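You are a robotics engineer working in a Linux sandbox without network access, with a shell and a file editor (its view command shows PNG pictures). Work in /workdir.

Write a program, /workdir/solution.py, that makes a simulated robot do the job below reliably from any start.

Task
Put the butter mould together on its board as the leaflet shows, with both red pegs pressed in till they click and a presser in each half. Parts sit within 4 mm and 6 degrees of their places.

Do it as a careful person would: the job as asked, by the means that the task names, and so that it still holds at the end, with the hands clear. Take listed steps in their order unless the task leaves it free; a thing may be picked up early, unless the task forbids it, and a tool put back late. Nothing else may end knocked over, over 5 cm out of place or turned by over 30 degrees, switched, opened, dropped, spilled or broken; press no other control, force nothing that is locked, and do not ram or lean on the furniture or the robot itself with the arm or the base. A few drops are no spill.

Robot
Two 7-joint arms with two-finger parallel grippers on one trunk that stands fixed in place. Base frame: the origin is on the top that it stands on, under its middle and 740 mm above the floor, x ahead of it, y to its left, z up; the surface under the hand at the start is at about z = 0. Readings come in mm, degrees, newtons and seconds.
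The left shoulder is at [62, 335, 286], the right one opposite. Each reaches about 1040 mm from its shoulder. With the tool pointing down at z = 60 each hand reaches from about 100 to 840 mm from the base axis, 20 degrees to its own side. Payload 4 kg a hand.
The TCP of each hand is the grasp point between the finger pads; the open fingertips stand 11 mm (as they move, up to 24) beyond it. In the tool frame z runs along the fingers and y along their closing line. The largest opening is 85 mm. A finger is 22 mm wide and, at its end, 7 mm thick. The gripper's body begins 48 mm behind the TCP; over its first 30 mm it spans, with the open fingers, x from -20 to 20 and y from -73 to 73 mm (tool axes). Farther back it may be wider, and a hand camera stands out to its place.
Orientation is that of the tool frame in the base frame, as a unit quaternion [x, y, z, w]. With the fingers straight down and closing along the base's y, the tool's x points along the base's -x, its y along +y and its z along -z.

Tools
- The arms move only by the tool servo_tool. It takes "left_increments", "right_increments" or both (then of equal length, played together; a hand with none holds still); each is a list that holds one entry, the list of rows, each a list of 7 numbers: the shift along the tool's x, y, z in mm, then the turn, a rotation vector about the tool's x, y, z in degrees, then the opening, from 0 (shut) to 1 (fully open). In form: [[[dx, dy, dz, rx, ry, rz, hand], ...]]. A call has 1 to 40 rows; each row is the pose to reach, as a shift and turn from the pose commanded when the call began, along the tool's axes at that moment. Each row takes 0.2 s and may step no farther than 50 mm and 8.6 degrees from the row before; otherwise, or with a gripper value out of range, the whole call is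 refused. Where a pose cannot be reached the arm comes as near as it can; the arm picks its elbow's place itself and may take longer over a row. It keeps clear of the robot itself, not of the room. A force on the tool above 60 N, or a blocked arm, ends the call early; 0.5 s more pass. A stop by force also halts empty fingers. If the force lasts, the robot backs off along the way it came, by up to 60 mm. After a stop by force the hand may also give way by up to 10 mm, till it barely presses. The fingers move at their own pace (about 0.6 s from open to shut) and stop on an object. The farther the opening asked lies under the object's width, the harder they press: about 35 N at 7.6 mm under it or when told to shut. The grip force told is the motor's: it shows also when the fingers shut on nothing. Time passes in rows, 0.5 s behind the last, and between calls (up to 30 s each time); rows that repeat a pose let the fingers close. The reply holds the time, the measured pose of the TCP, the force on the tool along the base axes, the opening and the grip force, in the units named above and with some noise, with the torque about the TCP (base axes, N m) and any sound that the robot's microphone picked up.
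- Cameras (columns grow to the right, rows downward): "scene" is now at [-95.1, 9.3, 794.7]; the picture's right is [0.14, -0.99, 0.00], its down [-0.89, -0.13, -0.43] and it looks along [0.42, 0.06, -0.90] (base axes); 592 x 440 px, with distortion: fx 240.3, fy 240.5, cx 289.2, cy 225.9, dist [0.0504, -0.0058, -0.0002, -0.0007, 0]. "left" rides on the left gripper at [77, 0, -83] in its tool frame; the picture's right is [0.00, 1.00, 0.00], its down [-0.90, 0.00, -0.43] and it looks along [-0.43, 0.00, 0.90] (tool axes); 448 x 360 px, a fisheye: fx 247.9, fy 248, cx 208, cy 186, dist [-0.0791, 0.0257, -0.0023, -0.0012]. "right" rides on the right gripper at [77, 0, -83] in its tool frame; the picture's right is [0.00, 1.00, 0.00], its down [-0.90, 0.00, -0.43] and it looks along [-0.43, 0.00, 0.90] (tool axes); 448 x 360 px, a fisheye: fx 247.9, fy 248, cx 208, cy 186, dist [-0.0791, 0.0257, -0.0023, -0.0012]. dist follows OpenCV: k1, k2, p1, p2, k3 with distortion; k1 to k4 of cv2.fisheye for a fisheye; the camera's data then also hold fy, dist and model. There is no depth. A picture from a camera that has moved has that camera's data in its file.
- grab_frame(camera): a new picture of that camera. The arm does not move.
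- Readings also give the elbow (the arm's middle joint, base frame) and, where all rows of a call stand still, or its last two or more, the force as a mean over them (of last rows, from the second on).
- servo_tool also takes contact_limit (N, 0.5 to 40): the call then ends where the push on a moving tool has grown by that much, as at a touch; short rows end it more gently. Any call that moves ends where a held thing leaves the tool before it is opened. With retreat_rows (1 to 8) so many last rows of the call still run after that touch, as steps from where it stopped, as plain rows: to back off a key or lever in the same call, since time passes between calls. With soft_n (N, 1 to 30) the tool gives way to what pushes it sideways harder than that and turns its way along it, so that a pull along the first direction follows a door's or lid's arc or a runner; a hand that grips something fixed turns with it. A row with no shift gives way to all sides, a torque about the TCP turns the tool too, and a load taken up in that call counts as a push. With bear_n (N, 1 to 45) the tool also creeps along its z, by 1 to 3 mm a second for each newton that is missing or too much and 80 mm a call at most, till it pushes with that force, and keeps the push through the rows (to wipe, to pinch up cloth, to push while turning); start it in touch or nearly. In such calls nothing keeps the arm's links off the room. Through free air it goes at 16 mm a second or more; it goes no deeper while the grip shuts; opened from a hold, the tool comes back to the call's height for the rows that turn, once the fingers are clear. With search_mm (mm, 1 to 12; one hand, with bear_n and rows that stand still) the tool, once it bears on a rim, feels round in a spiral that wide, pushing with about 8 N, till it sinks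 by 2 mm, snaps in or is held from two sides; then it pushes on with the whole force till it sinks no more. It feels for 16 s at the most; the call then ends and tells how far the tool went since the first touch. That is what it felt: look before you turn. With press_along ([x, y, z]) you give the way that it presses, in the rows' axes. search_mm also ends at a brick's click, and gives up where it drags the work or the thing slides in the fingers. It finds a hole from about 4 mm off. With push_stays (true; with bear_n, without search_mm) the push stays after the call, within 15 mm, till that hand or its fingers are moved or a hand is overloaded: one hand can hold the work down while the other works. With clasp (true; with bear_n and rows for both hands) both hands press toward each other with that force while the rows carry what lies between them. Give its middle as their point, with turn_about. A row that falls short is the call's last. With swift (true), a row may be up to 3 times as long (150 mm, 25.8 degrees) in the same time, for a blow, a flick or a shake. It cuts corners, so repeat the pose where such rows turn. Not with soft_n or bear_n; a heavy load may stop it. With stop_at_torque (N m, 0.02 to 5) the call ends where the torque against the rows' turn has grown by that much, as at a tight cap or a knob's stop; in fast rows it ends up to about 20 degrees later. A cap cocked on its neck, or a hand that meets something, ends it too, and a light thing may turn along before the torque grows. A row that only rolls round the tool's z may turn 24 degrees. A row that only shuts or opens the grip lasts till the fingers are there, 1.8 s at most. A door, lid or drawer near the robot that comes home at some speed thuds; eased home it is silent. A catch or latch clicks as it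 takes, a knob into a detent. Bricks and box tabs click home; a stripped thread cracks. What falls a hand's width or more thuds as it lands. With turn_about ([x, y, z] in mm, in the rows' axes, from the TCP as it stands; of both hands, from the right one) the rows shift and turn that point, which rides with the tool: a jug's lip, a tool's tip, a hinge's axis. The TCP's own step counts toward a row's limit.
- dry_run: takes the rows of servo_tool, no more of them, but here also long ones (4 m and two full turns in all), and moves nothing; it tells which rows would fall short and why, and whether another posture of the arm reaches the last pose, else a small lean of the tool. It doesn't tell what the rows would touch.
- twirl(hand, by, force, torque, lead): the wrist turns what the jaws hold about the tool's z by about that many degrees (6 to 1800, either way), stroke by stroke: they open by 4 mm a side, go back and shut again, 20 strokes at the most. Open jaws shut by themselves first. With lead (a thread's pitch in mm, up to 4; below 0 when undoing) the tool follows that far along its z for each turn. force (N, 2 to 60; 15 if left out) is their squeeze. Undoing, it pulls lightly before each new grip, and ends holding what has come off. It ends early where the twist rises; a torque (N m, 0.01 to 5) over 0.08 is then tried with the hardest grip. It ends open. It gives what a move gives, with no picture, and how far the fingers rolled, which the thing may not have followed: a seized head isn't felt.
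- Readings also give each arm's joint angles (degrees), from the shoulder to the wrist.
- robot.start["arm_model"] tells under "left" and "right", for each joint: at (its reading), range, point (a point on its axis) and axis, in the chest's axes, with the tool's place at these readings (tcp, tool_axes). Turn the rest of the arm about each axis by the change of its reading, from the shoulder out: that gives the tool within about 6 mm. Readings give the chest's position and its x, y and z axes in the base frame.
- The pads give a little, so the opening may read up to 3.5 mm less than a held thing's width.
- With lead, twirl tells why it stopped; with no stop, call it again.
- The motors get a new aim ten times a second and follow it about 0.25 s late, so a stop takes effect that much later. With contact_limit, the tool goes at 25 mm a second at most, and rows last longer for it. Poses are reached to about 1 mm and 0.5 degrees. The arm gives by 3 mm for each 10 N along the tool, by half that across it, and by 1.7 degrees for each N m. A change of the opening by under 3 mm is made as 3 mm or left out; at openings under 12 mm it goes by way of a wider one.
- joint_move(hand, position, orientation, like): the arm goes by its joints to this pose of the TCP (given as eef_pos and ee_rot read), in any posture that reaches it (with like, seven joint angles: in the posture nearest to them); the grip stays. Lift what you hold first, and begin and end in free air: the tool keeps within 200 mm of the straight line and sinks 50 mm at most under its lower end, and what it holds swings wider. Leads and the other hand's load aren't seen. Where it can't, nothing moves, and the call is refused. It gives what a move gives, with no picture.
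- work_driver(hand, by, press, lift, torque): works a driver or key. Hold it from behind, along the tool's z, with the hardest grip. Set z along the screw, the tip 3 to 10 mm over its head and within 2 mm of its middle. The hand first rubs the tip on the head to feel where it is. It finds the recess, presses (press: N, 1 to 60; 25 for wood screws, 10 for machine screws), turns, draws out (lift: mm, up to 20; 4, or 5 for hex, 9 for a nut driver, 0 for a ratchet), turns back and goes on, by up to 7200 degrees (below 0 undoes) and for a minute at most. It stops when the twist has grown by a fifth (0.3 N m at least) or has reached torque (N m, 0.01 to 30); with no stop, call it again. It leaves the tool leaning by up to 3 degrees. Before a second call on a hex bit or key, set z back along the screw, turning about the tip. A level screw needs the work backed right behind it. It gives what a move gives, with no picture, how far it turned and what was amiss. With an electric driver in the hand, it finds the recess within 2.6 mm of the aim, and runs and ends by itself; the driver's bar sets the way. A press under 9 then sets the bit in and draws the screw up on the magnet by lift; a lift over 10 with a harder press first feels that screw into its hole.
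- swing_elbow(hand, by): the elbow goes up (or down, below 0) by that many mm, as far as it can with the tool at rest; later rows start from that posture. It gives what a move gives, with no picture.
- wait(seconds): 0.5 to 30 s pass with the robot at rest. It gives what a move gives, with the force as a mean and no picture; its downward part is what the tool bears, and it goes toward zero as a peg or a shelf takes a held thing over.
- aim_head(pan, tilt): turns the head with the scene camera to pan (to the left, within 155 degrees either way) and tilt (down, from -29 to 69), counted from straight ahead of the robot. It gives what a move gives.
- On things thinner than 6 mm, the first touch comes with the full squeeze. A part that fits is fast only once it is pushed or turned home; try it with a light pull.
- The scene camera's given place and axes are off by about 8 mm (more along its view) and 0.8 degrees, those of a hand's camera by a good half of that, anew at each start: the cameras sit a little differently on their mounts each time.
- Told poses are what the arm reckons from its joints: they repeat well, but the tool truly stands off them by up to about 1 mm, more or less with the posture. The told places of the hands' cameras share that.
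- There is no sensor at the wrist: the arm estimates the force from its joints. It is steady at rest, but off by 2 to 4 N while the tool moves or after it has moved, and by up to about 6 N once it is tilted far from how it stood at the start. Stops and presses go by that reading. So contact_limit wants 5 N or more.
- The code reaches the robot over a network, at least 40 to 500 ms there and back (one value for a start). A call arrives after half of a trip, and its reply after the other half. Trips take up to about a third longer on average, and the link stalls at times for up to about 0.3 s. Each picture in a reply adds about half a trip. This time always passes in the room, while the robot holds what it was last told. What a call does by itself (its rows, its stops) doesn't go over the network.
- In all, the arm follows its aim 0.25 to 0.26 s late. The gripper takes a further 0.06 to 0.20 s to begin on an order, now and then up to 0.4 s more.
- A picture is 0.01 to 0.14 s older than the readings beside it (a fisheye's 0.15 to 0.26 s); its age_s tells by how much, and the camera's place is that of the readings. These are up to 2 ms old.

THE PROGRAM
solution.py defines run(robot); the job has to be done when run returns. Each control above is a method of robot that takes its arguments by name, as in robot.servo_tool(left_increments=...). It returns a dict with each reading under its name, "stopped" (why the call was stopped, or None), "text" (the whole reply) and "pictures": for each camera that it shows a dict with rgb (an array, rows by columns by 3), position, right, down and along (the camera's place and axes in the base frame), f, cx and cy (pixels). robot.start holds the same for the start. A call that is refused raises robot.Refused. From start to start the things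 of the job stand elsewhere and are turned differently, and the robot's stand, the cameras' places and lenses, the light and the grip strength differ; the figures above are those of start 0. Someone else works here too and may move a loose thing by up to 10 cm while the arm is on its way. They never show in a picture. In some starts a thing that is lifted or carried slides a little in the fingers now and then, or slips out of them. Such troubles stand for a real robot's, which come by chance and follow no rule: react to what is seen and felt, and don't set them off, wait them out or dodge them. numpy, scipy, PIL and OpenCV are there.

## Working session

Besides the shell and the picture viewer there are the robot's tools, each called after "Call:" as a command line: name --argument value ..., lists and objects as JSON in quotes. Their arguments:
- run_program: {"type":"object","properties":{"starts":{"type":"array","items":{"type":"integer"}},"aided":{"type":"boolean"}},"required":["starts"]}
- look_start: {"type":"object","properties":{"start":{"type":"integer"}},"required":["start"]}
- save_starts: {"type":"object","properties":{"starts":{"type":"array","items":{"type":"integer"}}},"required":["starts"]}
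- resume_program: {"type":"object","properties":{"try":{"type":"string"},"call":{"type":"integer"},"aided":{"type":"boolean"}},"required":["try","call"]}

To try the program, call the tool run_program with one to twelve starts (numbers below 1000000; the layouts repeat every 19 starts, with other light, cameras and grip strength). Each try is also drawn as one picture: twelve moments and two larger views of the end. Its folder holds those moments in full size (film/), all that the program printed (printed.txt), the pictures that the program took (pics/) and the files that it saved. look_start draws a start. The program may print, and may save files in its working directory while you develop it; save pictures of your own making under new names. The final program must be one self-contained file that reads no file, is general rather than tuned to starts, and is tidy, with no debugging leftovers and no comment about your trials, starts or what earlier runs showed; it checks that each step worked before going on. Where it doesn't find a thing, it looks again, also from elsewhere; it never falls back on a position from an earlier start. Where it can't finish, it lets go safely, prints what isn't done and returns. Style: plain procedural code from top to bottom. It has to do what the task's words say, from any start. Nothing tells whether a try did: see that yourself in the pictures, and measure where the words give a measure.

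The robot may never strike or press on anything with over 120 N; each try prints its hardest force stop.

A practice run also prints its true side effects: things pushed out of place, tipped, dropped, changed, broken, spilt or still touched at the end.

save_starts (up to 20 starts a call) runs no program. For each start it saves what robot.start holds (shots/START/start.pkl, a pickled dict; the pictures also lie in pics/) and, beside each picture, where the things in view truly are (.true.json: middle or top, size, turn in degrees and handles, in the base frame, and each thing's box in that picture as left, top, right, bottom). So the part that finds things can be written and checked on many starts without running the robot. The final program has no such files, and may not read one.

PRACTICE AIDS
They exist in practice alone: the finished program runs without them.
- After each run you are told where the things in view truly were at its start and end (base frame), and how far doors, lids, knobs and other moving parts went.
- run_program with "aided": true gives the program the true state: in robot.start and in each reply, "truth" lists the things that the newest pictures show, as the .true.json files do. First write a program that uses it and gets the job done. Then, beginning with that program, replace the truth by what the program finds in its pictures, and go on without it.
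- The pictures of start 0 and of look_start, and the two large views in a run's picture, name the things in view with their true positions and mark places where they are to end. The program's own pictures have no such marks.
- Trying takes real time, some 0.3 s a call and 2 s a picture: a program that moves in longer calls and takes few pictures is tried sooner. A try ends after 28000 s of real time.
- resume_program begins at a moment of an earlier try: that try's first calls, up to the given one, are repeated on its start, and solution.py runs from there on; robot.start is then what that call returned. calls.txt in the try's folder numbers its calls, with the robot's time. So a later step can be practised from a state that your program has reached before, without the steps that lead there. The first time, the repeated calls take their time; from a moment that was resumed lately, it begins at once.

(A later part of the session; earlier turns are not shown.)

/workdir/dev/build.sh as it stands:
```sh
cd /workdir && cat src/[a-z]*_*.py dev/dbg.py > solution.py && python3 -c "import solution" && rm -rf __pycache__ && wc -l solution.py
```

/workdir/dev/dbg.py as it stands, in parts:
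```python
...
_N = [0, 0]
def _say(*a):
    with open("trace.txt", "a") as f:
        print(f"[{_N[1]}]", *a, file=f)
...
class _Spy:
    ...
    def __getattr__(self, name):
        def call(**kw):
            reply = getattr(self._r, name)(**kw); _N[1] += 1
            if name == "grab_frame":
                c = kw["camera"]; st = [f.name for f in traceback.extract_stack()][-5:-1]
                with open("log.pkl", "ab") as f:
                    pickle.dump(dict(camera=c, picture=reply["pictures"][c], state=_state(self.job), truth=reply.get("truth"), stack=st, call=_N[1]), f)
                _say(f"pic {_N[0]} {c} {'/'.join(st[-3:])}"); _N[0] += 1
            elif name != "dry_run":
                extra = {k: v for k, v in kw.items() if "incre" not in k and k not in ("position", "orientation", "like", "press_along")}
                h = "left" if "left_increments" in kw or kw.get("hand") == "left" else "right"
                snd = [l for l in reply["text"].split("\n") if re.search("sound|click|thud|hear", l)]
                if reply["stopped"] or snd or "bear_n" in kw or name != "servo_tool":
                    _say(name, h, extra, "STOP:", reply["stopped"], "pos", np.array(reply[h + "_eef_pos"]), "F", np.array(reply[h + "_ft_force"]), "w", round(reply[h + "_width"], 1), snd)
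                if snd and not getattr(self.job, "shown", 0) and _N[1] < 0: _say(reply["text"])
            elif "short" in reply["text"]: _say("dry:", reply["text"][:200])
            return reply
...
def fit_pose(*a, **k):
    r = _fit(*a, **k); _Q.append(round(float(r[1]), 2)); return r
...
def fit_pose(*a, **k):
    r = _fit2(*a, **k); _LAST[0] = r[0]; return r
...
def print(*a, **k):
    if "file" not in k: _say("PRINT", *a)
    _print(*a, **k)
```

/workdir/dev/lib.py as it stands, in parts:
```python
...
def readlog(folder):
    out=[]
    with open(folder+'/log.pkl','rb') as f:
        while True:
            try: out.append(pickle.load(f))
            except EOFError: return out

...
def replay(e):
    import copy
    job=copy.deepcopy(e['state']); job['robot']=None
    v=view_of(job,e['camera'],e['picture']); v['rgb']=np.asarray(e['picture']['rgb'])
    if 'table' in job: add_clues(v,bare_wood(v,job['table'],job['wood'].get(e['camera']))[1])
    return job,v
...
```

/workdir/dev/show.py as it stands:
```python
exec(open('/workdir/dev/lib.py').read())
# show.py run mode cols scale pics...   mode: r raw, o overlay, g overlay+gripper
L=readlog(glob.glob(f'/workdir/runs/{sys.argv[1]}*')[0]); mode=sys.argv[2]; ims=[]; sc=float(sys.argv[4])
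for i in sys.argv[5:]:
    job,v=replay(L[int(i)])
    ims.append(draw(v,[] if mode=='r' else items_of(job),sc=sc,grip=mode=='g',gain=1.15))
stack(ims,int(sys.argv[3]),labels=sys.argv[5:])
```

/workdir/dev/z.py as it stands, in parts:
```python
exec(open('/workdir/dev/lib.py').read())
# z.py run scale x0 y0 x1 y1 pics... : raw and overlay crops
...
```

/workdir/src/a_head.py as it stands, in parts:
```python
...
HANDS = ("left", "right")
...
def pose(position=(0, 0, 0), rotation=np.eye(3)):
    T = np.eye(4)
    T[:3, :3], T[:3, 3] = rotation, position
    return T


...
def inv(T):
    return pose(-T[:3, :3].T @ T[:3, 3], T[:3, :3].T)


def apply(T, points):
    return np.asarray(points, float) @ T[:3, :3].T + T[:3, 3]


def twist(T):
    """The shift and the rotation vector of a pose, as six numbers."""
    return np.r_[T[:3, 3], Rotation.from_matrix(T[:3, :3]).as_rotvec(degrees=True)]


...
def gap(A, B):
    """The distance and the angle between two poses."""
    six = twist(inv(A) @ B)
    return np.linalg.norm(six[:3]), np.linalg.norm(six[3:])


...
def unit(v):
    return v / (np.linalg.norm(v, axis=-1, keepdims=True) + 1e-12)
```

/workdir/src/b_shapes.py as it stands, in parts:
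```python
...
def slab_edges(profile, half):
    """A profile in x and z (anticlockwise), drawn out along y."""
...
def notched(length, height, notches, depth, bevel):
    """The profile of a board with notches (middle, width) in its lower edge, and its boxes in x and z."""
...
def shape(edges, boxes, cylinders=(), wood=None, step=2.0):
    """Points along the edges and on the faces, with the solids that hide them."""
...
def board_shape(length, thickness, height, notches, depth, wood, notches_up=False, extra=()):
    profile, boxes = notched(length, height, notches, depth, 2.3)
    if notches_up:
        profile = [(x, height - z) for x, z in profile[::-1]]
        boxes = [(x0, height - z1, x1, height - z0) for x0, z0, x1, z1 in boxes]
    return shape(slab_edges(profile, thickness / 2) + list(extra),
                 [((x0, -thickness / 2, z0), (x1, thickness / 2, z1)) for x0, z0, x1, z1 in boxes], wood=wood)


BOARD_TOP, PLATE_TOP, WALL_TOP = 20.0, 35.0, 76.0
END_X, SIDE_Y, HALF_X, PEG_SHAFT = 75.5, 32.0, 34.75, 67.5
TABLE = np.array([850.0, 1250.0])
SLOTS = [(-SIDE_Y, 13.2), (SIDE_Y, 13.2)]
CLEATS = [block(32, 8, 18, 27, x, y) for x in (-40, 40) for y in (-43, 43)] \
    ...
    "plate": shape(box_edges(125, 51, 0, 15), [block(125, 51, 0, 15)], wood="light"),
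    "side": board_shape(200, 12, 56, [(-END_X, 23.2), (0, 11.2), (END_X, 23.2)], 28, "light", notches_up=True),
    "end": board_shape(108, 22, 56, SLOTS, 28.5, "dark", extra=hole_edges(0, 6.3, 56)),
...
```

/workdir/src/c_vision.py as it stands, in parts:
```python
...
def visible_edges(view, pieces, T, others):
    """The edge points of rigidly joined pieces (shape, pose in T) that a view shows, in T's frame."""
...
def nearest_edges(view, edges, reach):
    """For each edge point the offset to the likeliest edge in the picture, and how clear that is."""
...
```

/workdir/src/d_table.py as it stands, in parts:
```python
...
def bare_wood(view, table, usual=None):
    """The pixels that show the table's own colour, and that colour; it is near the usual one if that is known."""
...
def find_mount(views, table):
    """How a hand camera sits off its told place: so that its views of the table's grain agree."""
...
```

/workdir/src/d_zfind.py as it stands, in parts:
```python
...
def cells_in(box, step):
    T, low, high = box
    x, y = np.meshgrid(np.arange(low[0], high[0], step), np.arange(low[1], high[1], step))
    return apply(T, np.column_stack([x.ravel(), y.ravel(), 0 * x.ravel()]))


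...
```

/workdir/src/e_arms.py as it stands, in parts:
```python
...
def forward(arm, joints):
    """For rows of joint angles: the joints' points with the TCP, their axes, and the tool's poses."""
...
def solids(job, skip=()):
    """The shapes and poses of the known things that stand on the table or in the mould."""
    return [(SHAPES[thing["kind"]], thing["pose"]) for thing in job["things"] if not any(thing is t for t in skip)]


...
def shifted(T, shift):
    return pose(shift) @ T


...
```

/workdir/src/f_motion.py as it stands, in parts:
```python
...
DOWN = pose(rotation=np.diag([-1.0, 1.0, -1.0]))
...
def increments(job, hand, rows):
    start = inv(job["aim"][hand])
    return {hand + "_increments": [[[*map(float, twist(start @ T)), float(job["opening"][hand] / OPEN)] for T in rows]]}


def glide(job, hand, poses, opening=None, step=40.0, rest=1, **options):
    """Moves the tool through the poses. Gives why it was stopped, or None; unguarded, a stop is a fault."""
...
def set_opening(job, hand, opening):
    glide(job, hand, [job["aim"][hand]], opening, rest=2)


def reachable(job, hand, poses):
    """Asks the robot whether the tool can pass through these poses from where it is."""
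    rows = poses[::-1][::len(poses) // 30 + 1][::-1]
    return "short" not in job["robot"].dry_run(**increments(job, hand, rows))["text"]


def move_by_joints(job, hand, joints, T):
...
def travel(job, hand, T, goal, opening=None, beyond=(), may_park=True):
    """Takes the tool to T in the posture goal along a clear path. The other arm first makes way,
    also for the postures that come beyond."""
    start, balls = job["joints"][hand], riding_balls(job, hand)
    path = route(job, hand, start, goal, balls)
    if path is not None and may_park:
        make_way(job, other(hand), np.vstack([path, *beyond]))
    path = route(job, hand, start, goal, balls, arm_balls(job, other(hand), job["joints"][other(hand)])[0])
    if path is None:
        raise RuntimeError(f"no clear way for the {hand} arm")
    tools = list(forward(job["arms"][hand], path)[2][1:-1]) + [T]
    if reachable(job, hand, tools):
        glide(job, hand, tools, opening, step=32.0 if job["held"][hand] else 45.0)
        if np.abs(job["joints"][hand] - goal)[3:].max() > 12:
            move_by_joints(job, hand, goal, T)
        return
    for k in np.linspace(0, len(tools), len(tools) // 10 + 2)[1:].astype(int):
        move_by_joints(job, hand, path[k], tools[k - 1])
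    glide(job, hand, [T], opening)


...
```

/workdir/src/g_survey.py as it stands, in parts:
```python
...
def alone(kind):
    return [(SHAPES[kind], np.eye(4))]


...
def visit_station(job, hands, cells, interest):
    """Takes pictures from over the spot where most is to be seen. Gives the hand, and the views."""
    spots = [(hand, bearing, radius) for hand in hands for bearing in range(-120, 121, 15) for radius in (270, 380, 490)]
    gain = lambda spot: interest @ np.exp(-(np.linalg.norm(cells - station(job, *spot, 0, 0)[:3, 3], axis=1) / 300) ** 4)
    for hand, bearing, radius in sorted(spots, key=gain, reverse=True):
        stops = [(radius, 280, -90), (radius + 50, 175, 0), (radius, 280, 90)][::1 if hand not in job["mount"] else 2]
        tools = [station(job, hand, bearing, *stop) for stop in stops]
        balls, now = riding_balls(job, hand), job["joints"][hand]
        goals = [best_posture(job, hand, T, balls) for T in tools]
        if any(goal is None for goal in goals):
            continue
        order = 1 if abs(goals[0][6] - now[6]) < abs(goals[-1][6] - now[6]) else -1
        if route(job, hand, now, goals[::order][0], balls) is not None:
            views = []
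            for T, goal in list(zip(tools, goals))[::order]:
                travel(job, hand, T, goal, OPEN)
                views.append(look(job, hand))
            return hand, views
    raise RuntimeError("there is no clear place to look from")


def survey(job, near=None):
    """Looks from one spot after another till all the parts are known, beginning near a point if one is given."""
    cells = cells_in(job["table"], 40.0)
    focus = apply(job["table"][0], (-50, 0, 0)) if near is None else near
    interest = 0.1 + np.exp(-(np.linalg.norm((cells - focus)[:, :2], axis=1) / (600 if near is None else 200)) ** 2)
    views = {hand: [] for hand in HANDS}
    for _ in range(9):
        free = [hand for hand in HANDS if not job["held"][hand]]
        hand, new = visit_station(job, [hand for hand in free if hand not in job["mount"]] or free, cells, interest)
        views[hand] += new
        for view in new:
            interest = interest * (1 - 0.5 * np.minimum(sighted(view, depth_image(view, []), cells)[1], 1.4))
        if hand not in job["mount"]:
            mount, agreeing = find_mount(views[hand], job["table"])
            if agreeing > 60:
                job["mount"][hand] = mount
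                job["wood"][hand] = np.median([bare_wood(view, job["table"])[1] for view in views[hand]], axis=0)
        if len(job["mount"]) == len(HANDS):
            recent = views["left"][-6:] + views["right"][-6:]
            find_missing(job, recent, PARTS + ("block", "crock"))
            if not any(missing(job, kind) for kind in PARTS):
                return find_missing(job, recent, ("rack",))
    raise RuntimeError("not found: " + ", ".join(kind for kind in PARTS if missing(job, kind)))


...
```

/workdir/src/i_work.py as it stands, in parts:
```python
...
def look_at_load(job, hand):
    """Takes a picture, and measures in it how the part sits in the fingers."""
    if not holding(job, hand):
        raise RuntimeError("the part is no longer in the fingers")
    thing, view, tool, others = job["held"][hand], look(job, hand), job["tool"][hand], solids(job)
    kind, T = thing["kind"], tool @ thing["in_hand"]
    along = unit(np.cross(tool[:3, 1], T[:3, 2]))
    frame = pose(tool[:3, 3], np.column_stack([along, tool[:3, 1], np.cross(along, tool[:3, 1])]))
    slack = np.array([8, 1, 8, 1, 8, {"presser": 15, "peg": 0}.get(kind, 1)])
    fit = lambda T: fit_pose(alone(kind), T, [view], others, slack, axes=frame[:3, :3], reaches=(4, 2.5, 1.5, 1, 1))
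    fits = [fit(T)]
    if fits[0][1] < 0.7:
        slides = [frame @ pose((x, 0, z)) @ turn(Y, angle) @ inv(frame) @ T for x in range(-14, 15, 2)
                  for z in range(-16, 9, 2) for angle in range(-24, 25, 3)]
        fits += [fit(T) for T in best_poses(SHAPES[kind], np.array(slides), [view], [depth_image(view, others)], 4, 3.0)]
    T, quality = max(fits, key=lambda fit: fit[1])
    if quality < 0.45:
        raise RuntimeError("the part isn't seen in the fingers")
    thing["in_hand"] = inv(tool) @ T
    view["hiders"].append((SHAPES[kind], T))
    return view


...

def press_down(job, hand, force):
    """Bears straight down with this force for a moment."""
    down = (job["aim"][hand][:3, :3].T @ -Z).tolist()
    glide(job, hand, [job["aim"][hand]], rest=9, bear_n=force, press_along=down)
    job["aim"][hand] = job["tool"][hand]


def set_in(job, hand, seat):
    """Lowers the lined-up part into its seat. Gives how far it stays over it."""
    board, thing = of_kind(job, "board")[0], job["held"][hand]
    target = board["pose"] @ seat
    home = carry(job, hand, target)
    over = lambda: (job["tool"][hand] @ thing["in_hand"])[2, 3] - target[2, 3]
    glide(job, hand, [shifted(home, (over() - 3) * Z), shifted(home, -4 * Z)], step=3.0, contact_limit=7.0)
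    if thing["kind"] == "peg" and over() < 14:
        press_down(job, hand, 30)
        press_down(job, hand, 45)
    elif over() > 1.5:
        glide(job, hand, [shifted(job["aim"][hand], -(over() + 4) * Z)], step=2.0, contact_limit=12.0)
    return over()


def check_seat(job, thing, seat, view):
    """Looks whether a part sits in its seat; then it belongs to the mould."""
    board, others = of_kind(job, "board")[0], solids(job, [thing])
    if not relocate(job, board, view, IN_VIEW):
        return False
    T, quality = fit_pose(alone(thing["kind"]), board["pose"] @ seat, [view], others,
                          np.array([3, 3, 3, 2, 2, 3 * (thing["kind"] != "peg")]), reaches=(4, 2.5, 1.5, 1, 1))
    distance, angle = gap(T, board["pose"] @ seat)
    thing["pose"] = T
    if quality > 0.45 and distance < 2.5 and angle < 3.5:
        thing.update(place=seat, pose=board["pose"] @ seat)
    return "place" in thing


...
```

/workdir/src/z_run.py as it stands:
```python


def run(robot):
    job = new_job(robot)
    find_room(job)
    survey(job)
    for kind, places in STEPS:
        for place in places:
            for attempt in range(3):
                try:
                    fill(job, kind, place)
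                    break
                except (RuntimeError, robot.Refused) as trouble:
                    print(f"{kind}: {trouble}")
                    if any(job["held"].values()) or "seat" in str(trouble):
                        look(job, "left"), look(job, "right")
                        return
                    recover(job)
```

```bash
cd /workdir && cat > dev/t14.py <<'E'
exec(open('/workdir/dev/lib.py').read())
L=readlog('runs/008_start2')
data=[]
for i in (23,24,25,26,31,32,33,34,35,38):
    job,v=replay(L[i]); h=L[i]['camera']; data.append((v,job['tool'][h],job['tool'][h]@job['held'][h]['in_hand'],solids(job)))
def mk(c,w,b,m,d):
    profile,boxes=notched(200,56,[(-c,w),(0,m),(c,w)],d,b)
    profile=[(x,56-z) for x,z in profile[::-1]]; boxes=[(x0,56-z1,x1,56-z0) for x0,z0,x1,z1 in boxes]
    return shape(slab_edges(profile,6),[((x0,-6,z0),(x1,6,z1)) for x0,z0,x1,z1 in boxes],wood='light')
def rate(p,show=False):
    f=mk(*p); qs=[]; tw=[]; cost=0
    for v,tool,T,oth in data:
        T0=tool@inv(pose((-17.8,-0.3,49.7))@DOWN)
        T1,q=fit_pose([(f,np.eye(4))],T,[v],oth,np.array([8,1,8,1,8,1.]),axes=T[:3,:3],reaches=(2.5,1.5,1,1))
        e=visible_edges(v,[(f,np.eye(4))],T1,oth); o,c=nearest_edges(v,e,1.5); cross=np.abs(e['normal'][:,1])>.8
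        cost+=np.minimum(np.abs(o[cross]),2).mean()
        qs.append(q); tw.append(twist(inv(inv(tool)@T1)@inv(DOWN)))
    if show: print(np.array(tw)); print(np.array(qs))
    return cost/len(data)
p=np.array([75.5,23.2,2.3,11.2,28.]); best=rate(p,True); print(best)
for st in (0.6,0.3):
  for it in range(2):
    for k in range(5):
        for s in (st,-st):
            while True:
                q=p.copy(); q[k]+=s; r=rate(q)
                if r<best-1e-3: p,best=q,r
                else: break
    print(p,best)
rate(p,True)
E
time python3 dev/t14.py
```

```text
[[  17.95    0.29   50.2    -1.25   -0.01  179.8 ]
 [  18.52    0.33   50.65    0.07    0.18  179.89]
 [  18.64    0.35   51.35   -1.19    0.47  179.98]
 [  18.63    0.33   50.93    1.43   -0.28 -179.97]
 [ -17.6    -0.3    49.43   -0.04   -0.17    0.02]
 [ -17.67   -0.31   49.57   -0.18    0.01    0.11]
 [ -17.67   -0.32   49.62   -0.15    0.37    0.05]
 [ -17.49   -0.36   49.41   -0.02   -0.65    0.06]
 [ -17.61   -0.33   49.53    0.03    0.04    0.05]
 [ -17.22   -0.38   49.4     0.     -0.29   -0.03]]
[0.66 0.61 0.74 0.7  0.74 0.61 0.63 0.64 0.65 0.64]
0.8739068664682668
[76.7 22.6  2.3 10.6 27.4] 0.46593614380393744
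[76.7 22.6  2.3 10.6 27.4] 0.46593614380393744
[76.7 22.9  2.3 10.6 28.6] 0.4317797898227145
[76.7 22.9  2.3 10.6 28.6] 0.4317797898227145
[[  17.87    0.29   50.54   -0.84    0.    179.81]
 [  19.55    0.35   51.75    0.87    0.19  179.87]
 [  19.58    0.37   51.8     0.78    0.3   179.93]
 [  19.57    0.33   51.82   -0.78   -0.28 -179.98]
 [ -18.63   -0.33   50.57   -0.02   -0.87   -0.  ]
 [ -18.68   -0.26   50.66   -0.17   -0.71    0.17]
 [ -18.64   -0.38   50.61   -0.22   -0.76   -0.02]
 [ -18.59   -0.37   50.55   -0.03   -0.94    0.05]
 [ -18.59   -0.36   50.55    0.01   -0.87    0.04]
 [ -18.29   -0.42   50.45    0.09   -0.8    -0.07]]
[0.63 0.68 0.67 0.69 0.75 0.69 0.68 0.75 0.73 0.71]
real	0m13.084s
user	0m13.041s
sys	0m0.198s
```

```bash
cd /workdir && cat > dev/t15.py <<'E'
exec(open('/workdir/dev/t14.py').read().split("p=np.array([75.5")[0])
ims=[]
for p in ([75.5,23.2,2.3,11.2,28.],[76.7,22.9,2.3,10.6,28.6]):
  f=mk(*p)
  for k in (2,5):
    v,tool,T,oth=data[k]
    T1,q=fit_pose([(f,np.eye(4))],T,[v],oth,np.array([8,1,8,1,8,1.]),axes=T[:3,:3],reaches=(2.5,1.5,1,1))
    e=visible_edges(v,[(f,np.eye(4))],T1,oth); o,c=nearest_edges(v,e,2); cross=np.abs(e['normal'][:,1])>.8
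    P=e['points'][cross]; off=(o*np.sign(e['normal'][:,1]))[cross]; rows=e['pixels'][cross][:,1]
    print(p,k)
    for key in sorted(set(map(tuple,P[:,[0,2]].round(1)))):
        m=(P[:,[0,2]].round(1)==key).all(1); print('   ',np.array(key),m.sum(),rows[m].mean().round(1),np.median(off[m]).round(2),np.median(c[cross][m]).round(2))
E
python3 dev/t15.py
```

```text
[75.5, 23.2, 2.3, 11.2, 28.0] 2
    [-7.9 56. ] 6 299.6 -0.65 0.99
    [-5.6 53.7] 6 293.7 -0.71 0.96
    [ 7.9 56. ] 6 279.9 0.76 1.0
    [61.6 56. ] 6 174.1 -0.26 0.97
    [63.9 28. ] 6 146.4 -0.09 0.97
    [63.9 53.7] 6 165.8 -1.33 0.8
    [87.1 53.7] 6 101.6 0.09 0.99
    [89.4 56. ] 6 95.5 1.12 0.59
    [100.  56.] 6 64.6 -2.36 0.99
[75.5, 23.2, 2.3, 11.2, 28.0] 5
    [-100.   56.] 6 61.4 -2.17 0.81
    [-89.4  56. ] 6 93.4 0.46 0.81
    [-87.1  53.7] 6 99.7 -0.2 0.98
    [-63.9  28. ] 6 145.2 -1.94 0.99
    [-63.9  53.7] 6 165.7 -0.96 0.65
    [-61.6  56. ] 6 174.3 -1.33 0.99
    [-7.9 56. ] 6 281.1 0.06 0.99
    [ 5.6 53.7] 6 294.7 -1.73 0.96
    [ 7.9 56. ] 5 300.6 -1.27 0.99
[76.7, 22.9, 2.3, 10.6, 28.6] 2
    [-7.6 56. ] 6 298.9 0.01 1.0
    [-5.3 53.7] 6 293.1 -0.13 0.97
    [ 7.6 56. ] 6 280.7 -0.01 1.0
    [63. 56.] 6 173.8 0.0 0.97
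    [65.2 27.4] 6 144.5 -0.09 0.96
    [65.2 53.7] 6 165.4 -0.92 0.8
    [88.2 53.7] 6 101.8 -0.01 0.99
    [90.4 56. ] 6 95.7 0.95 0.59
    [100.  56.] 6 67.4 0.09 0.27
[76.7, 22.9, 2.3, 10.6, 28.6] 5
    [-100.   56.] 6 64.7 0.17 0.14
    [-90.4  56. ] 6 93.4 0.38 0.8
    [-88.2  53.7] 6 99.6 -0.14 0.98
    [-65.2  27.4] 6 143.2 0.06 0.99
    [-65.2  53.7] 6 164.4 -0.61 0.66
    [-63.  56.] 6 173.0 -0.03 0.99
    [-7.6 56. ] 6 281.1 0.1 0.99
    [ 5.3 53.7] 6 293.6 -0.74 0.97
    [ 7.6 56. ] 5 299.4 -0.07 1.0
```

```bash
cd /workdir && cat > dev/t15.py <<'E'
exec(open('/workdir/dev/t14.py').read().split("p=np.array([75.5")[0])
def rate(p,show=False):
    f=mk(*p); qs=[]; tw=[]; cost=0
    for v,tool,T,oth in data:
        T1,q=fit_pose([(f,np.eye(4))],T,[v],oth,np.array([8,1,8,1,8,1.]),axes=T[:3,:3],reaches=(3,2.5,1.5,1,1))
        e=visible_edges(v,[(f,np.eye(4))],T1,oth); o,c=nearest_edges(v,e,2.5); cross=np.abs(e['normal'][:,1])>.8
        cost+=(np.minimum(np.abs(o[cross]),2.5)*c[cross]+2.5*(1-c[cross])).mean()
        qs.append(q); tw.append(twist(inv(inv(tool)@T1)@inv(DOWN)))
    if show: print(np.array(tw)); print(np.array(qs))
    return cost/len(data)
for c in (74.5,75,75.5):
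  for w,m in ((23,11),(22.6,10.6),(23.4,11.4)):
    print(c,w,[round(rate([c,w,b,m,d]),3) for b in (1.5,2,2.5) for d in (28,28.5)])
E
python3 dev/t15.py
```

```text
74.5 23 [np.float64(1.231), np.float64(1.212), np.float64(0.95), np.float64(0.932), np.float64(1.109), np.float64(1.131)]
74.5 22.6 [np.float64(1.25), np.float64(1.23), np.float64(1.01), np.float64(1.005), np.float64(0.914), np.float64(0.864)]
74.5 23.4 [np.float64(1.146), np.float64(1.113), np.float64(1.038), np.float64(1.014), np.float64(1.453), np.float64(1.416)]
75 23 [np.float64(1.169), np.float64(1.126), np.float64(0.768), np.float64(0.742), np.float64(1.044), np.float64(1.018)]
75 22.6 [np.float64(1.141), np.float64(1.128), np.float64(0.781), np.float64(0.756), np.float64(0.744), np.float64(0.725)]
75 23.4 [np.float64(1.04), np.float64(1.039), np.float64(1.002), np.float64(0.997), np.float64(1.413), np.float64(1.399)]
75.5 23 [np.float64(1.129), np.float64(1.13), np.float64(0.791), np.float64(0.776), np.float64(1.081), np.float64(1.063)]
75.5 22.6 [np.float64(1.178), np.float64(1.179), np.float64(0.769), np.float64(0.794), np.float64(0.787), np.float64(0.822)]
75.5 23.4 [np.float64(1.184), np.float64(1.152), np.float64(1.101), np.float64(1.089), np.float64(1.434), np.float64(1.349)]
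```

```bash
cd /workdir && python3 - <<'E'
import re
def sub(f,a,b):
    s=open(f).read(); assert s.count(a)==1,(f,a,s.count(a)); open(f,'w').write(s.replace(a,b))
sub('src/b_shapes.py','notched(length, height, notches, depth, 2.3)','notched(length, height, notches, depth, 2.2)')
sub('src/b_shapes.py','END_X, SIDE_Y, HALF_X, PEG_SHAFT = 75.5, 32.0, 34.75, 67.5','END_X, SIDE_Y, HALF_X, PEG_SHAFT = 75.2, 32.0, 34.6, 67.5')
sub('src/b_shapes.py','[(-END_X, 23.2), (0, 11.2), (END_X, 23.2)], 28,','[(-END_X, 22.8), (0, 10.8), (END_X, 22.8)], 28.5,')
sub('src/b_shapes.py','SLOTS = [(-SIDE_Y, 13.2), (SIDE_Y, 13.2)]','SLOTS = [(-SIDE_Y, 12.8), (SIDE_Y, 12.8)]')
sub('src/f_motion.py','''def reachable(job, hand, poses):
    """Asks the robot whether the tool can pass through these poses from where it is."""
    rows = poses[::-1][::len(poses) // 30 + 1][::-1]
    return "short" not in job["robot"].dry_run(**increments(job, hand, rows))["text"]
''','''def reachable(job, hand, poses):
    """Asks the robot whether the tool can pass through these poses from where it is."""
    return "short" not in job["robot"].dry_run(**increments(job, hand, poses))["text"]
''')
sub('src/f_motion.py','''    tools = list(forward(job["arms"][hand], path)[2][1:-1]) + [T]
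    if reachable(job, hand, tools):
        glide(job, hand, tools, opening, step=32.0 if job["held"][hand] else 45.0)
        if np.abs(job["joints"][hand] - goal)[3:].max() > 12:
            move_by_joints(job, hand, goal, T)
        return
    for k in np.linspace(0, len(tools), len(tools) // 10 + 2)[1:].astype(int):
        move_by_joints(job, hand, path[k], tools[k - 1])
    glide(job, hand, [T], opening)
''','''    ahead = list(zip(path[1:], list(forward(job["arms"][hand], path)[2][1:-1]) + [T]))
    while ahead:
        count = next((k for k, (_, tool) in enumerate(ahead[:35]) if gap(job["aim"][hand], tool)[1] > 140), 35)
        tools = [tool for _, tool in ahead[:count]]
        if reachable(job, hand, tools):
            glide(job, hand, tools, opening, step=32.0 if job["held"][hand] else 45.0, rest=int(count >= len(ahead)))
        else:
            count = 10
            move_by_joints(job, hand, *ahead[:count][-1])
        ahead = ahead[count:]
    if np.abs(job["joints"][hand] - goal)[3:].max() > 25:
        move_by_joints(job, hand, goal, T)
    if opening not in (None, job["opening"][hand]):
        set_opening(job, hand, opening)
''')
sub('src/g_survey.py','for bearing in range(-120, 121, 15)','for bearing in range(-60, 121, 15)')
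sub('src/g_survey.py','''    cells = cells_in(job["table"], 40.0)
    focus = apply(job["table"][0], (-50, 0, 0)) if near is None else near
''','''    cells = cells_in(job["table"], 40.0)
    cells = cells[cells[:, 0] > -60]
    focus = apply(job["table"][0], (-30, 0, 0)) if near is None else near
''')
sub('src/g_survey.py','''    for _ in range(9):
        free = [hand for hand in HANDS if not job["held"][hand]]
        hand, new = visit_station(job, [hand for hand in free if hand not in job["mount"]] or free, cells, interest)
''','''    for _ in range(10):
        free = [hand for hand in HANDS if not job["held"][hand]]
        hand, new = visit_station(job, [hand for hand in free if hand not in job["wood"]] or free, cells, interest)
''')
sub('src/g_survey.py','''        if hand not in job["mount"]:
            mount, agreeing = find_mount(views[hand], job["table"])
            if agreeing > 60:
                job["mount"][hand] = mount
                job["wood"][hand] = np.median([bare_wood(view, job["table"])[1] for view in views[hand]], axis=0)
        if len(job["mount"]) == len(HANDS):
''','''        if hand not in job["wood"] and len(views[hand]) > len(new):
            job["mount"][hand], agreeing = find_mount(views[hand], job["table"])
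            if agreeing > (300 if len(views[hand]) < 8 else 60):
                job["wood"][hand] = np.median([bare_wood(view, job["table"])[1] for view in views[hand]], axis=0)
        if len(job["wood"]) == len(HANDS):
''')
sub('src/g_survey.py','[::1 if hand not in job["mount"] else 2]','[::2 if hand in job["wood"] else 1]')
sub('src/i_work.py','''    fit = lambda T: fit_pose(alone(kind), T, [view], others, slack, axes=frame[:3, :3], reaches=(4, 2.5, 1.5, 1, 1))
    fits = [fit(T)]
    if fits[0][1] < 0.7:
''','''    fit = lambda T, slack: fit_pose(alone(kind), T, [view], others, slack, axes=frame[:3, :3], reaches=(4, 2.5, 1.5, 1, 1))
    unmoved, quality = fit(T, np.minimum(slack, (1, 1, 1, 0.4, 0.15, 1)))
    fits = [(unmoved, quality + 0.07), fit(T, slack)]
    if max(quality for _, quality in fits) < 0.72:
''')
sub('src/i_work.py','fits += [fit(T) for T in best_poses','fits += [fit(T, slack) for T in best_poses')
sub('src/i_work.py','''    glide(job, hand, [shifted(home, (over() - 3) * Z), shifted(home, -4 * Z)], step=3.0, contact_limit=7.0)
    if thing["kind"] == "peg" and over() < 14:
        press_down(job, hand, 30)
        press_down(job, hand, 45)
    elif over() > 1.5:
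        glide(job, hand, [shifted(job["aim"][hand], -(over() + 4) * Z)], step=2.0, contact_limit=12.0)
    return over()
''','''    outward = 2.0 * unit(board["pose"][:3, :2] @ seat[:2, 3]) * (thing["kind"] == "side")
    way = [outward + (over() - 3) * Z, outward + 12.5 * Z, 10 * Z] if outward.any() else [(over() - 3) * Z]
    glide(job, hand, [shifted(home, shift) for shift in way + [-4 * Z]], step=3.0, contact_limit=7.0)
    if over() > (14 if thing["kind"] == "peg" else 2):
        press_down(job, hand, 12, search_mm=4)
    if thing["kind"] == "peg" and over() < 14:
        press_down(job, hand, 20)
        press_down(job, hand, 30)
        press_down(job, hand, 45)
    return over()
''')
sub('src/i_work.py','''def press_down(job, hand, force):''','''def press_down(job, hand, force, **options):''')
sub('src/i_work.py','''bear_n=force, press_along=down)''','''bear_n=force, press_along=down, **options)''')
sub('src/i_work.py','''    T, quality = fit_pose(alone(thing["kind"]), board["pose"] @ seat, [view], others,
                          np.array([3, 3, 3, 2, 2, 3 * (thing["kind"] != "peg")]), reaches=(4, 2.5, 1.5, 1, 1))
    distance, angle = gap(T, board["pose"] @ seat)
    thing["pose"] = T
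    if quality > 0.45 and distance < 2.5 and angle < 3.5:
''','''    slack = np.array([3, 3, 3, 2, 2, 3 * (thing["kind"] != "peg")])
    (_, seated), (T, free) = [fit_pose(alone(thing["kind"]), board["pose"] @ seat, [view], others, share * slack,
                                       reaches=(4, 2.5, 1.5, 1, 1)) for share in (0.1, 1)]
    distance, angle = gap(T, board["pose"] @ seat)
    thing["pose"] = T
    if seated > max(0.45, free - 0.1) or (free > 0.45 and distance < 2.5 and angle < 3.5):
''')
s=open('src/z_run.py').read()
s=s.replace('''if any(job["held"].values()) or "seat" in str(trouble):''','''if "seat" in str(trouble):
                        break
                    if any(job["held"].values()):''')
open('src/z_run.py','w').write(s)
sub('dev/dbg.py','''reply["stopped"], "pos"''','''(reply["stopped"] or "")[:60], "pos"''')
sub('dev/dbg.py','''if snd and not getattr(self.job, "shown", 0) and _N[1] < 0: _say(reply["text"])''','''if "search_mm" in kw: _say("   text:", [l for l in reply["text"].split("\\n") if not re.match("left_|right_|chest|head|time", l)])''')
E
sh dev/build.sh
```

```text
1522 solution.py
```

Call:
run_program --starts '[2,3,4]' --aided true

```text
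start 2: the program ran to its end; ended at 321 s after 179 calls; force stops 0; side effects: bm end0 is still touched; picture: runs/009_start2/film.png
truly, at the start (base frame, mm): mould board middle [177.0, 97.0, 14.0], turned -83.0 degrees; carved plate middle [343.0, -4.0, 8.0], turned -141.0 degrees; long side board middle [144.0, -167.0, 36.0], turned -104.0 degrees; thick end board middle [348.0, 407.0, 28.0], turned -6.0 degrees; butter presser middle [338.0, -246.0, 34.0], turned -162.0 degrees; long side board middle [194.0, -179.0, 36.0], turned -104.0 degrees; thick end board middle [366.0, 298.0, 28.0], turned 66.0 degrees; butter presser middle [305.0, -514.0, 34.0], turned 26.0 degrees; thin divider middle [93.0, -154.0, 28.0], turned -104.0 degrees; locking peg middle [216.0, -396.0, 50.0], turned -69.0 degrees; locking peg middle [262.0, -378.0, 50.0], turned -69.0 degrees; leaflet middle [600.0, 20.0, 133.0], turned -89.0 degrees; cream crock middle [570.0, -420.0, 59.0], turned -90.0 degrees; peg block middle [239.0, -387.0, 23.0], turned -69.0 degrees; draining rack middle [144.0, -167.0, 10.0], turned -104.0 degrees
truly, at the end (base frame, mm): mould board middle [177.0, 97.0, 14.0], turned -83.0 degrees; carved plate middle [176.0, 97.0, 28.0], turned -83.0 degrees; long side board middle [144.0, 92.0, 48.0], turned 97.0 degrees; thick end board middle [168.0, 173.0, 159.0], turned 7.0 degrees; butter presser middle [338.0, -246.0, 34.0], turned -162.0 degrees; long side board middle [208.0, 100.0, 48.0], turned 97.0 degrees; thick end board middle [186.0, 22.0, 48.0], turned 7.0 degrees; butter presser middle [305.0, -514.0, 34.0], turned 26.0 degrees; thin divider middle [93.0, -154.0, 28.0], turned -104.0 degrees; locking peg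 middle [216.0, -396.0, 50.0], turned -69.0 degrees; locking peg middle [262.0, -378.0, 50.0], turned -69.0 degrees; peg block middle [239.0, -387.0, 23.0], turned -69.0 degrees; cream crock middle [570.0, -420.0, 59.0], turned -90.0 degrees; draining rack middle [144.0, -167.0, 10.0], turned -104.0 degrees
plate: the plate isn't where it was
end: the board isn't where it was

start 3: the program ran to its end; ended at 126 s after 66 calls; force stops 0; side effects: bm print is still touched; picture: runs/009_start3/film.png
truly, at the start (base frame, mm): mould board middle [226.0, 210.0, 14.0], turned -101.0 degrees; carved plate middle [394.0, 27.0, 8.0], turned 48.0 degrees; long side board middle [260.0, -229.0, 36.0], turned -59.0 degrees; thick end board middle [410.0, 247.0, 28.0], turned -20.0 degrees; butter presser middle [416.0, -229.0, 34.0], turned -12.0 degrees; long side board middle [305.0, -202.0, 36.0], turned -59.0 degrees; thick end board middle [249.0, 455.0, 28.0], turned -175.0 degrees; butter presser middle [215.0, -419.0, 34.0], turned -81.0 degrees; thin divider middle [216.0, -256.0, 28.0], turned -59.0 degrees; locking peg middle [281.0, -403.0, 50.0], turned -92.0 degrees; locking peg middle [331.0, -404.0, 50.0], turned -92.0 degrees; leaflet middle [581.0, 21.0, 133.0], turned -91.0 degrees; cream crock middle [570.0, -470.0, 59.0], turned -90.0 degrees; peg block middle [306.0, -404.0, 23.0], turned -92.0 degrees; draining rack middle [260.0, -229.0, 10.0], turned -59.0 degrees; butter crock middle [570.0, 370.0, 59.0], turned -90.0 degrees
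truly, at the end (base frame, mm): mould board middle [226.0, 210.0, 14.0], turned -101.0 degrees; carved plate middle [235.0, 257.0, 140.0], turned 78.0 degrees; long side board middle [260.0, -229.0, 36.0], turned -59.0 degrees; thick end board middle [410.0, 247.0, 28.0], turned -20.0 degrees; butter presser middle [416.0, -229.0, 34.0], turned -12.0 degrees; long side board middle [305.0, -202.0, 36.0], turned -59.0 degrees; thick end board middle [249.0, 455.0, 28.0], turned -175.0 degrees; butter presser middle [215.0, -419.0, 34.0], turned -81.0 degrees; thin divider middle [216.0, -256.0, 28.0], turned -59.0 degrees; butter crock middle [570.0, 370.0, 59.0], turned -90.0 degrees; leaflet middle [581.0, 21.0, 133.0], turned -91.0 degrees
plate: the board isn't where it was

start 4: the program ran to its end; ended at 316 s after 180 calls; force stops 0; side effects: bm peg1 is still touched; picture: runs/009_start4/film.png
truly, at the start (base frame, mm): mould board middle [206.0, 155.0, 14.0], turned -80.0 degrees; carved plate middle [352.0, -31.0, 8.0], turned 101.0 degrees; long side board middle [205.0, -192.0, 36.0], turned -88.0 degrees; thick end board middle [334.0, 238.0, 28.0], turned -97.0 degrees; butter presser middle [315.0, -529.0, 34.0], turned 174.0 degrees; long side board middle [257.0, -190.0, 36.0], turned -88.0 degrees; thick end board middle [309.0, 432.0, 28.0], turned -44.0 degrees; butter presser middle [421.0, -296.0, 34.0], turned 120.0 degrees; thin divider middle [153.0, -194.0, 28.0], turned -88.0 degrees; locking peg middle [302.0, -431.0, 50.0], turned -63.0 degrees; locking peg middle [347.0, -409.0, 50.0], turned -63.0 degrees; leaflet middle [571.0, -23.0, 133.0], turned -92.0 degrees; cream crock middle [570.0, -470.0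, 59.0], turned -90.0 degrees; peg block middle [324.0, -420.0, 23.0], turned -63.0 degrees; butter crock middle [570.0, 370.0, 59.0], turned -90.0 degrees
truly, at the end (base frame, mm): mould board middle [206.0, 155.0, 14.0], turned -80.0 degrees; carved plate middle [206.0, 155.0, 28.0], turned 100.0 degrees; long side board middle [238.0, 160.0, 48.0], turned -81.0 degrees; thick end board middle [194.0, 230.0, 48.0], turned 10.0 degrees; butter presser middle [315.0, -529.0, 34.0], turned 174.0 degrees; long side board middle [175.0, 150.0, 48.0], turned -81.0 degrees; thick end board middle [309.0, 432.0, 28.0], turned -44.0 degrees; butter presser middle [421.0, -296.0, 34.0], turned 120.0 degrees; thin divider middle [153.0, -194.0, 28.0], turned -88.0 degrees; locking peg middle [302.0, -431.0, 50.0], turned -63.0 degrees; locking peg middle [220.0, 81.0, 175.0], turned 96.0 degrees; draining rack middle [205.0, -192.0, 10.0], turned -88.0 degrees; leaflet middle [571.0, -23.0, 133.0], turned -92.0 degrees
end: the end isn't seen in its seat
divider: no clear way for the left arm
divider: no clear way for the left arm
divider: no clear way for the left arm
peg: the board isn't where it was
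```

```bash
cd /workdir && cat > dev/tr.sh <<'E'
# tr.sh run pattern: brief trace
grep -E "${2:-find_mount|survey |PRINT|set_in|check_seat|bear_n|False|joint_move|dry|thud|click}" /workdir/runs/$1*/trace.txt | cut -c1-${3:-200}
E
for r in 009_start2 009_start3 009_start4; do echo == $r; sh dev/tr.sh $r "" 170; done
```

```text
== 009_start2
[22] find_mount (array([-3.9,  5.7,  0.2, -0.7, -0.3,  0.1]), np.int64(907)) (5.9s)
[40] find_mount (array([ 0.9,  0.5, -1.1, -0.2, -0.1,  0.2]), np.int64(1355)) (7.4s)
[40] survey plate[342.  -4.  -0.  39.   0.] board[176.  95.  -1.  97.   0.] end[365. 298.  -0.  66.   0.] side[ 142. -167.    8.   76.    1.] end[348. 407.  -1.  -6.   0.
[50] relocate plate False [341.8  -4.5  -1.   38.7   0.2] q[0.23, 0.57, 0.42, 0.31, 0.24] (0.2s)
[50] PRINT plate: the plate isn't where it was
[59] survey board[176.  95.  -1.  97.   0.] end[365. 298.  -0.  66.   0.] side[ 142. -167.    8.   76.    1.] end[348. 407.  -1.  -6.   0.] peg[ 261. -378.    6.    0.   
[78] set_in over -0.1 (5.2s)
[81] check_seat plate True q[0.98, 0.95] [ 0.7  0.5  0.5 -0.2  1.   0. ] (0.1s)
[108] set_in over -0.4 (6.6s)
[111] check_seat side True q[0.92, 0.87] [ 1.3 -0.1  0.5 -0.3 -0.4 -0.3] (0.1s)
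[134] set_in over 0.3 (6.6s)
[137] check_seat side True q[0.89, 0.89] [ 0.7 -0.5  1.4 -0.7 -0.5  0.3] (0.1s)
[158] set_in over 0.8 (12.0s)
[161] check_seat end True q[0.91, 0.88] [ 0.1  0.2  0.4 -0.  -0.1  0.1] (0.2s)
[177] relocate board False [176.6  97.6  -1.1  97.1   0.3] q[0.84, 0.31, 0.39, 0.34, 0.43] (0.6s)
[177] PRINT end: the board isn't where it was
== 009_start3
[22] find_mount (array([ 1.2,  4.6,  1.4,  0.2, -0.1,  0.1]), np.int64(1012)) (6.0s)
[41] joint_move right {'hand': 'right'} STOP:  pos [219.9 -52.8 175. ] F [-1.2 -1.8 -0.1] w 85.1 []
[45] find_mount (array([-1.2, -3. ,  5.3, -0.3, -0.4, -0.1]), np.int64(919)) (7.5s)
[45] survey crock[ 564. -465.   -0.    0.    0.] plate[394.  27.  -0.  48.   0.] end[249. 454.  -0.   5.   0.] end[410. 246.  -0. 160.   0.] board[226. 209.  -0.  79.   0
[64] relocate board False [235.9 257.5  -2.3  78.1   1.1] q[0.37, 0.28, 0.3, 0.43, 0.27] (0.3s)
[64] PRINT plate: the board isn't where it was
== 009_start4
[18] find_mount (array([-0.4, -2.8, -8.4,  0.4,  0.2, -0.5]), np.int64(985)) (5.4s)
[36] find_mount (array([ 2. , -1.4,  5. ,  0.3,  0.7,  0.8]), np.int64(1180)) (5.4s)
[36] survey crock[ 565. -462.    0.   -0.    0.] plate[351. -30.  -0. 101.   0.] end[334. 239.  -0.  83.   0.] side[ 205. -192.    8.   92.    0.] end[309. 433.   0. 136.
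[57] set_in over -0.3 (4.9s)
[60] check_seat plate True q[0.96, 0.98] [ 0.9  0.  -0.1  0.6  0.5  0.4] (0.1s)
[83] set_in over 0.8 (5.0s)
[86] check_seat side True q[0.87, 0.83] [ 0.2 -0.1  0.9 -0.2  0.2  0.2] (0.2s)
[107] set_in over -0.1 (5.4s)
[110] check_seat side True q[0.8, 0.72] [-1.4  0.4  1.2  0.4  0.3 -0. ] (0.2s)
[135] set_in over -0.2 (15.7s)
[138] relocate board False [205.1 154.8  -0.7  99.9   0.1] q[0.8, 0.8, 0.26, 0.37, 0.24] (0.6s)
[138] check_seat end False q[] [  34.6  -74.7  -19.8   -0.     0.3 -108.2] (0.6s)
[138] PRINT end: the end isn't seen in its seat
[157] set_in over -1.8 (16.7s)
[160] check_seat end True q[0.86, 0.81] [-0.6 -0.6 -0.1 -0.7  0.6  0. ] (0.2s)
[160] PRINT divider: no clear way for the left arm
[160] PRINT divider: no clear way for the left arm
[160] PRINT divider: no clear way for the left arm
[178] relocate board False [205.6 154.6  -1.   99.5   0.3] q[0.84, 0.28, 0.3, 0.23, 0.28] (0.6s)
[178] PRINT peg: the board isn't where it was
```

```bash
cd /workdir && grep -E -A12 "^\[40\] survey" runs/009_start2/trace.txt | cut -c1-330;  grep -E -B14 -A1 "^\[64\] relocate" runs/009_start3/trace.txt | cut -c1-400; grep -E -B2 -A5 "^\[160\] check" runs/009_start4/trace.txt | cut -c1-200
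```

```text
[40] survey plate[342.  -4.  -0.  39.   0.] board[176.  95.  -1.  97.   0.] end[365. 298.  -0.  66.   0.] side[ 142. -167.    8.   76.    1.] end[348. 407.  -1.  -6.   0.] peg[ 261. -378.    6.    0.    0.] side[ 193. -180.    8.   76.    0.] crock[ 549. -435.   -0.   -0.    0.] block[ 238. -387.    0.  111.    0.] presser[ 304.
[40] plan_for plate right tilt 0 cost 27 [] (0.4s)
[47] pic 12 right fill/take/look
[47] relocate plate True [341.8  -4.5  -1.   38.7   0.2] q[0.91] (0.1s)
[50] pic 13 right fill/take/look
[50] relocate plate False [341.8  -4.5  -1.   38.7   0.2] q[0.23, 0.57, 0.42, 0.31, 0.24] (0.2s)
[50] PRINT plate: the plate isn't where it was
[54] pic 14 right survey/visit_station/look
[59] pic 15 right survey/visit_station/look
[59] survey board[176.  95.  -1.  97.   0.] end[365. 298.  -0.  66.   0.] side[ 142. -167.    8.   76.    1.] end[348. 407.  -1.  -6.   0.] peg[ 261. -378.    6.    0.    0.] side[ 193. -180.    8.   76.    0.] crock[ 549. -435.   -0.   -0.    0.] block[ 238. -387.    0.  111.    0.] presser[ 304. -514.    1.   26.    0.] presse
[59] plan_for plate right tilt 0 cost 27 [] (0.4s)
[62] pic 16 right fill/take/look
[62] relocate plate True [356.1 -64.5  -1.   41.1   0.3] q[0.97] (0.1s)
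[45] find_mount (array([-1.2, -3. ,  5.3, -0.3, -0.4, -0.1]), np.int64(919)) (7.5s)
[45] survey crock[ 564. -465.   -0.    0.    0.] plate[394.  27.  -0.  48.   0.] end[249. 454.  -0.   5.   0.] end[410. 246.  -0. 160.   0.] board[226. 209.  -0.  79.   0.] side[ 260. -229.    8.  121.    0.] divider[ 215. -256.    8.  121.    1.] block[ 306. -404.   -0.   88.    0.] side[ 304. -202.    9.  121.    0.] presser[ 215. -419.    1.   99.    0.] peg[ 330. -404.    6.    0.    0.] press
[45] plan_for plate right tilt 0 cost 27 [] (0.4s)
[48] pic 12 right fill/take/look
[48] relocate plate True [394.7  26.5  -1.6  47.7   0.1] q[0.97] (0.1s)
[51] pic 13 right fill/take/look
[51] relocate plate True [394.2  26.2  -1.7  47.7   0.6] q[0.96] (0.1s)
[55] pic 14 right outer/look_at_load/look
[55] look_at_load w50.4 [   0.2    0.9   23.7    0.    -0.  -179.9] q[0.94, 0.94] (1.0s)
[61] pic 15 right outer/look_at_load/look
[61] look_at_load w50.4 [   0.2    1.    23.8    0.1   -0.  -179.9] q[0.86, 0.83] (1.1s)
[61] relocate board True [235.9 257.5  -2.3  78.1   1.1] q[0.52, 0.68, 0.33, 0.32, 0.32] (0.3s)
[64] pic 16 right outer/look_at_load/look
[64] look_at_load w50.4 [   0.2    0.9   23.8    0.     0.  -179.9] q[0.88, 0.86] (1.1s)
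[64] relocate board False [235.9 257.5  -2.3  78.1   1.1] q[0.37, 0.28, 0.3, 0.43, 0.27] (0.3s)
[64] PRINT plate: the board isn't where it was
[160] pic 46 right run/fill/look
[160] relocate board True [205.6 154.6  -1.   99.5   0.3] q[0.76] (0.1s)
[160] check_seat end True q[0.86, 0.81] [-0.6 -0.6 -0.1 -0.7  0.6  0. ] (0.2s)
[160] plan_for divider left tilt 14 cost 25 [] (0.1s)
[160] PRINT divider: no clear way for the left arm
[160] plan_for divider left tilt 14 cost 25 [] (0.1s)
[160] PRINT divider: no clear way for the left arm
[160] plan_for divider left tilt 14 cost 25 [] (0.1s)
```

```bash
cd /workdir && python3 dev/show.py 009_start2 o 2 1.5 12 13 && cp dev/m.png dev/m1.png && python3 dev/show.py 009_start3 o 2 1.5 15 16 && python3 -c "
import cv2,numpy as np
cv2.imwrite('dev/m.png',np.vstack([cv2.imread('dev/m1.png'),cv2.imread('dev/m.png')]))"
```

```text
(no output)
```

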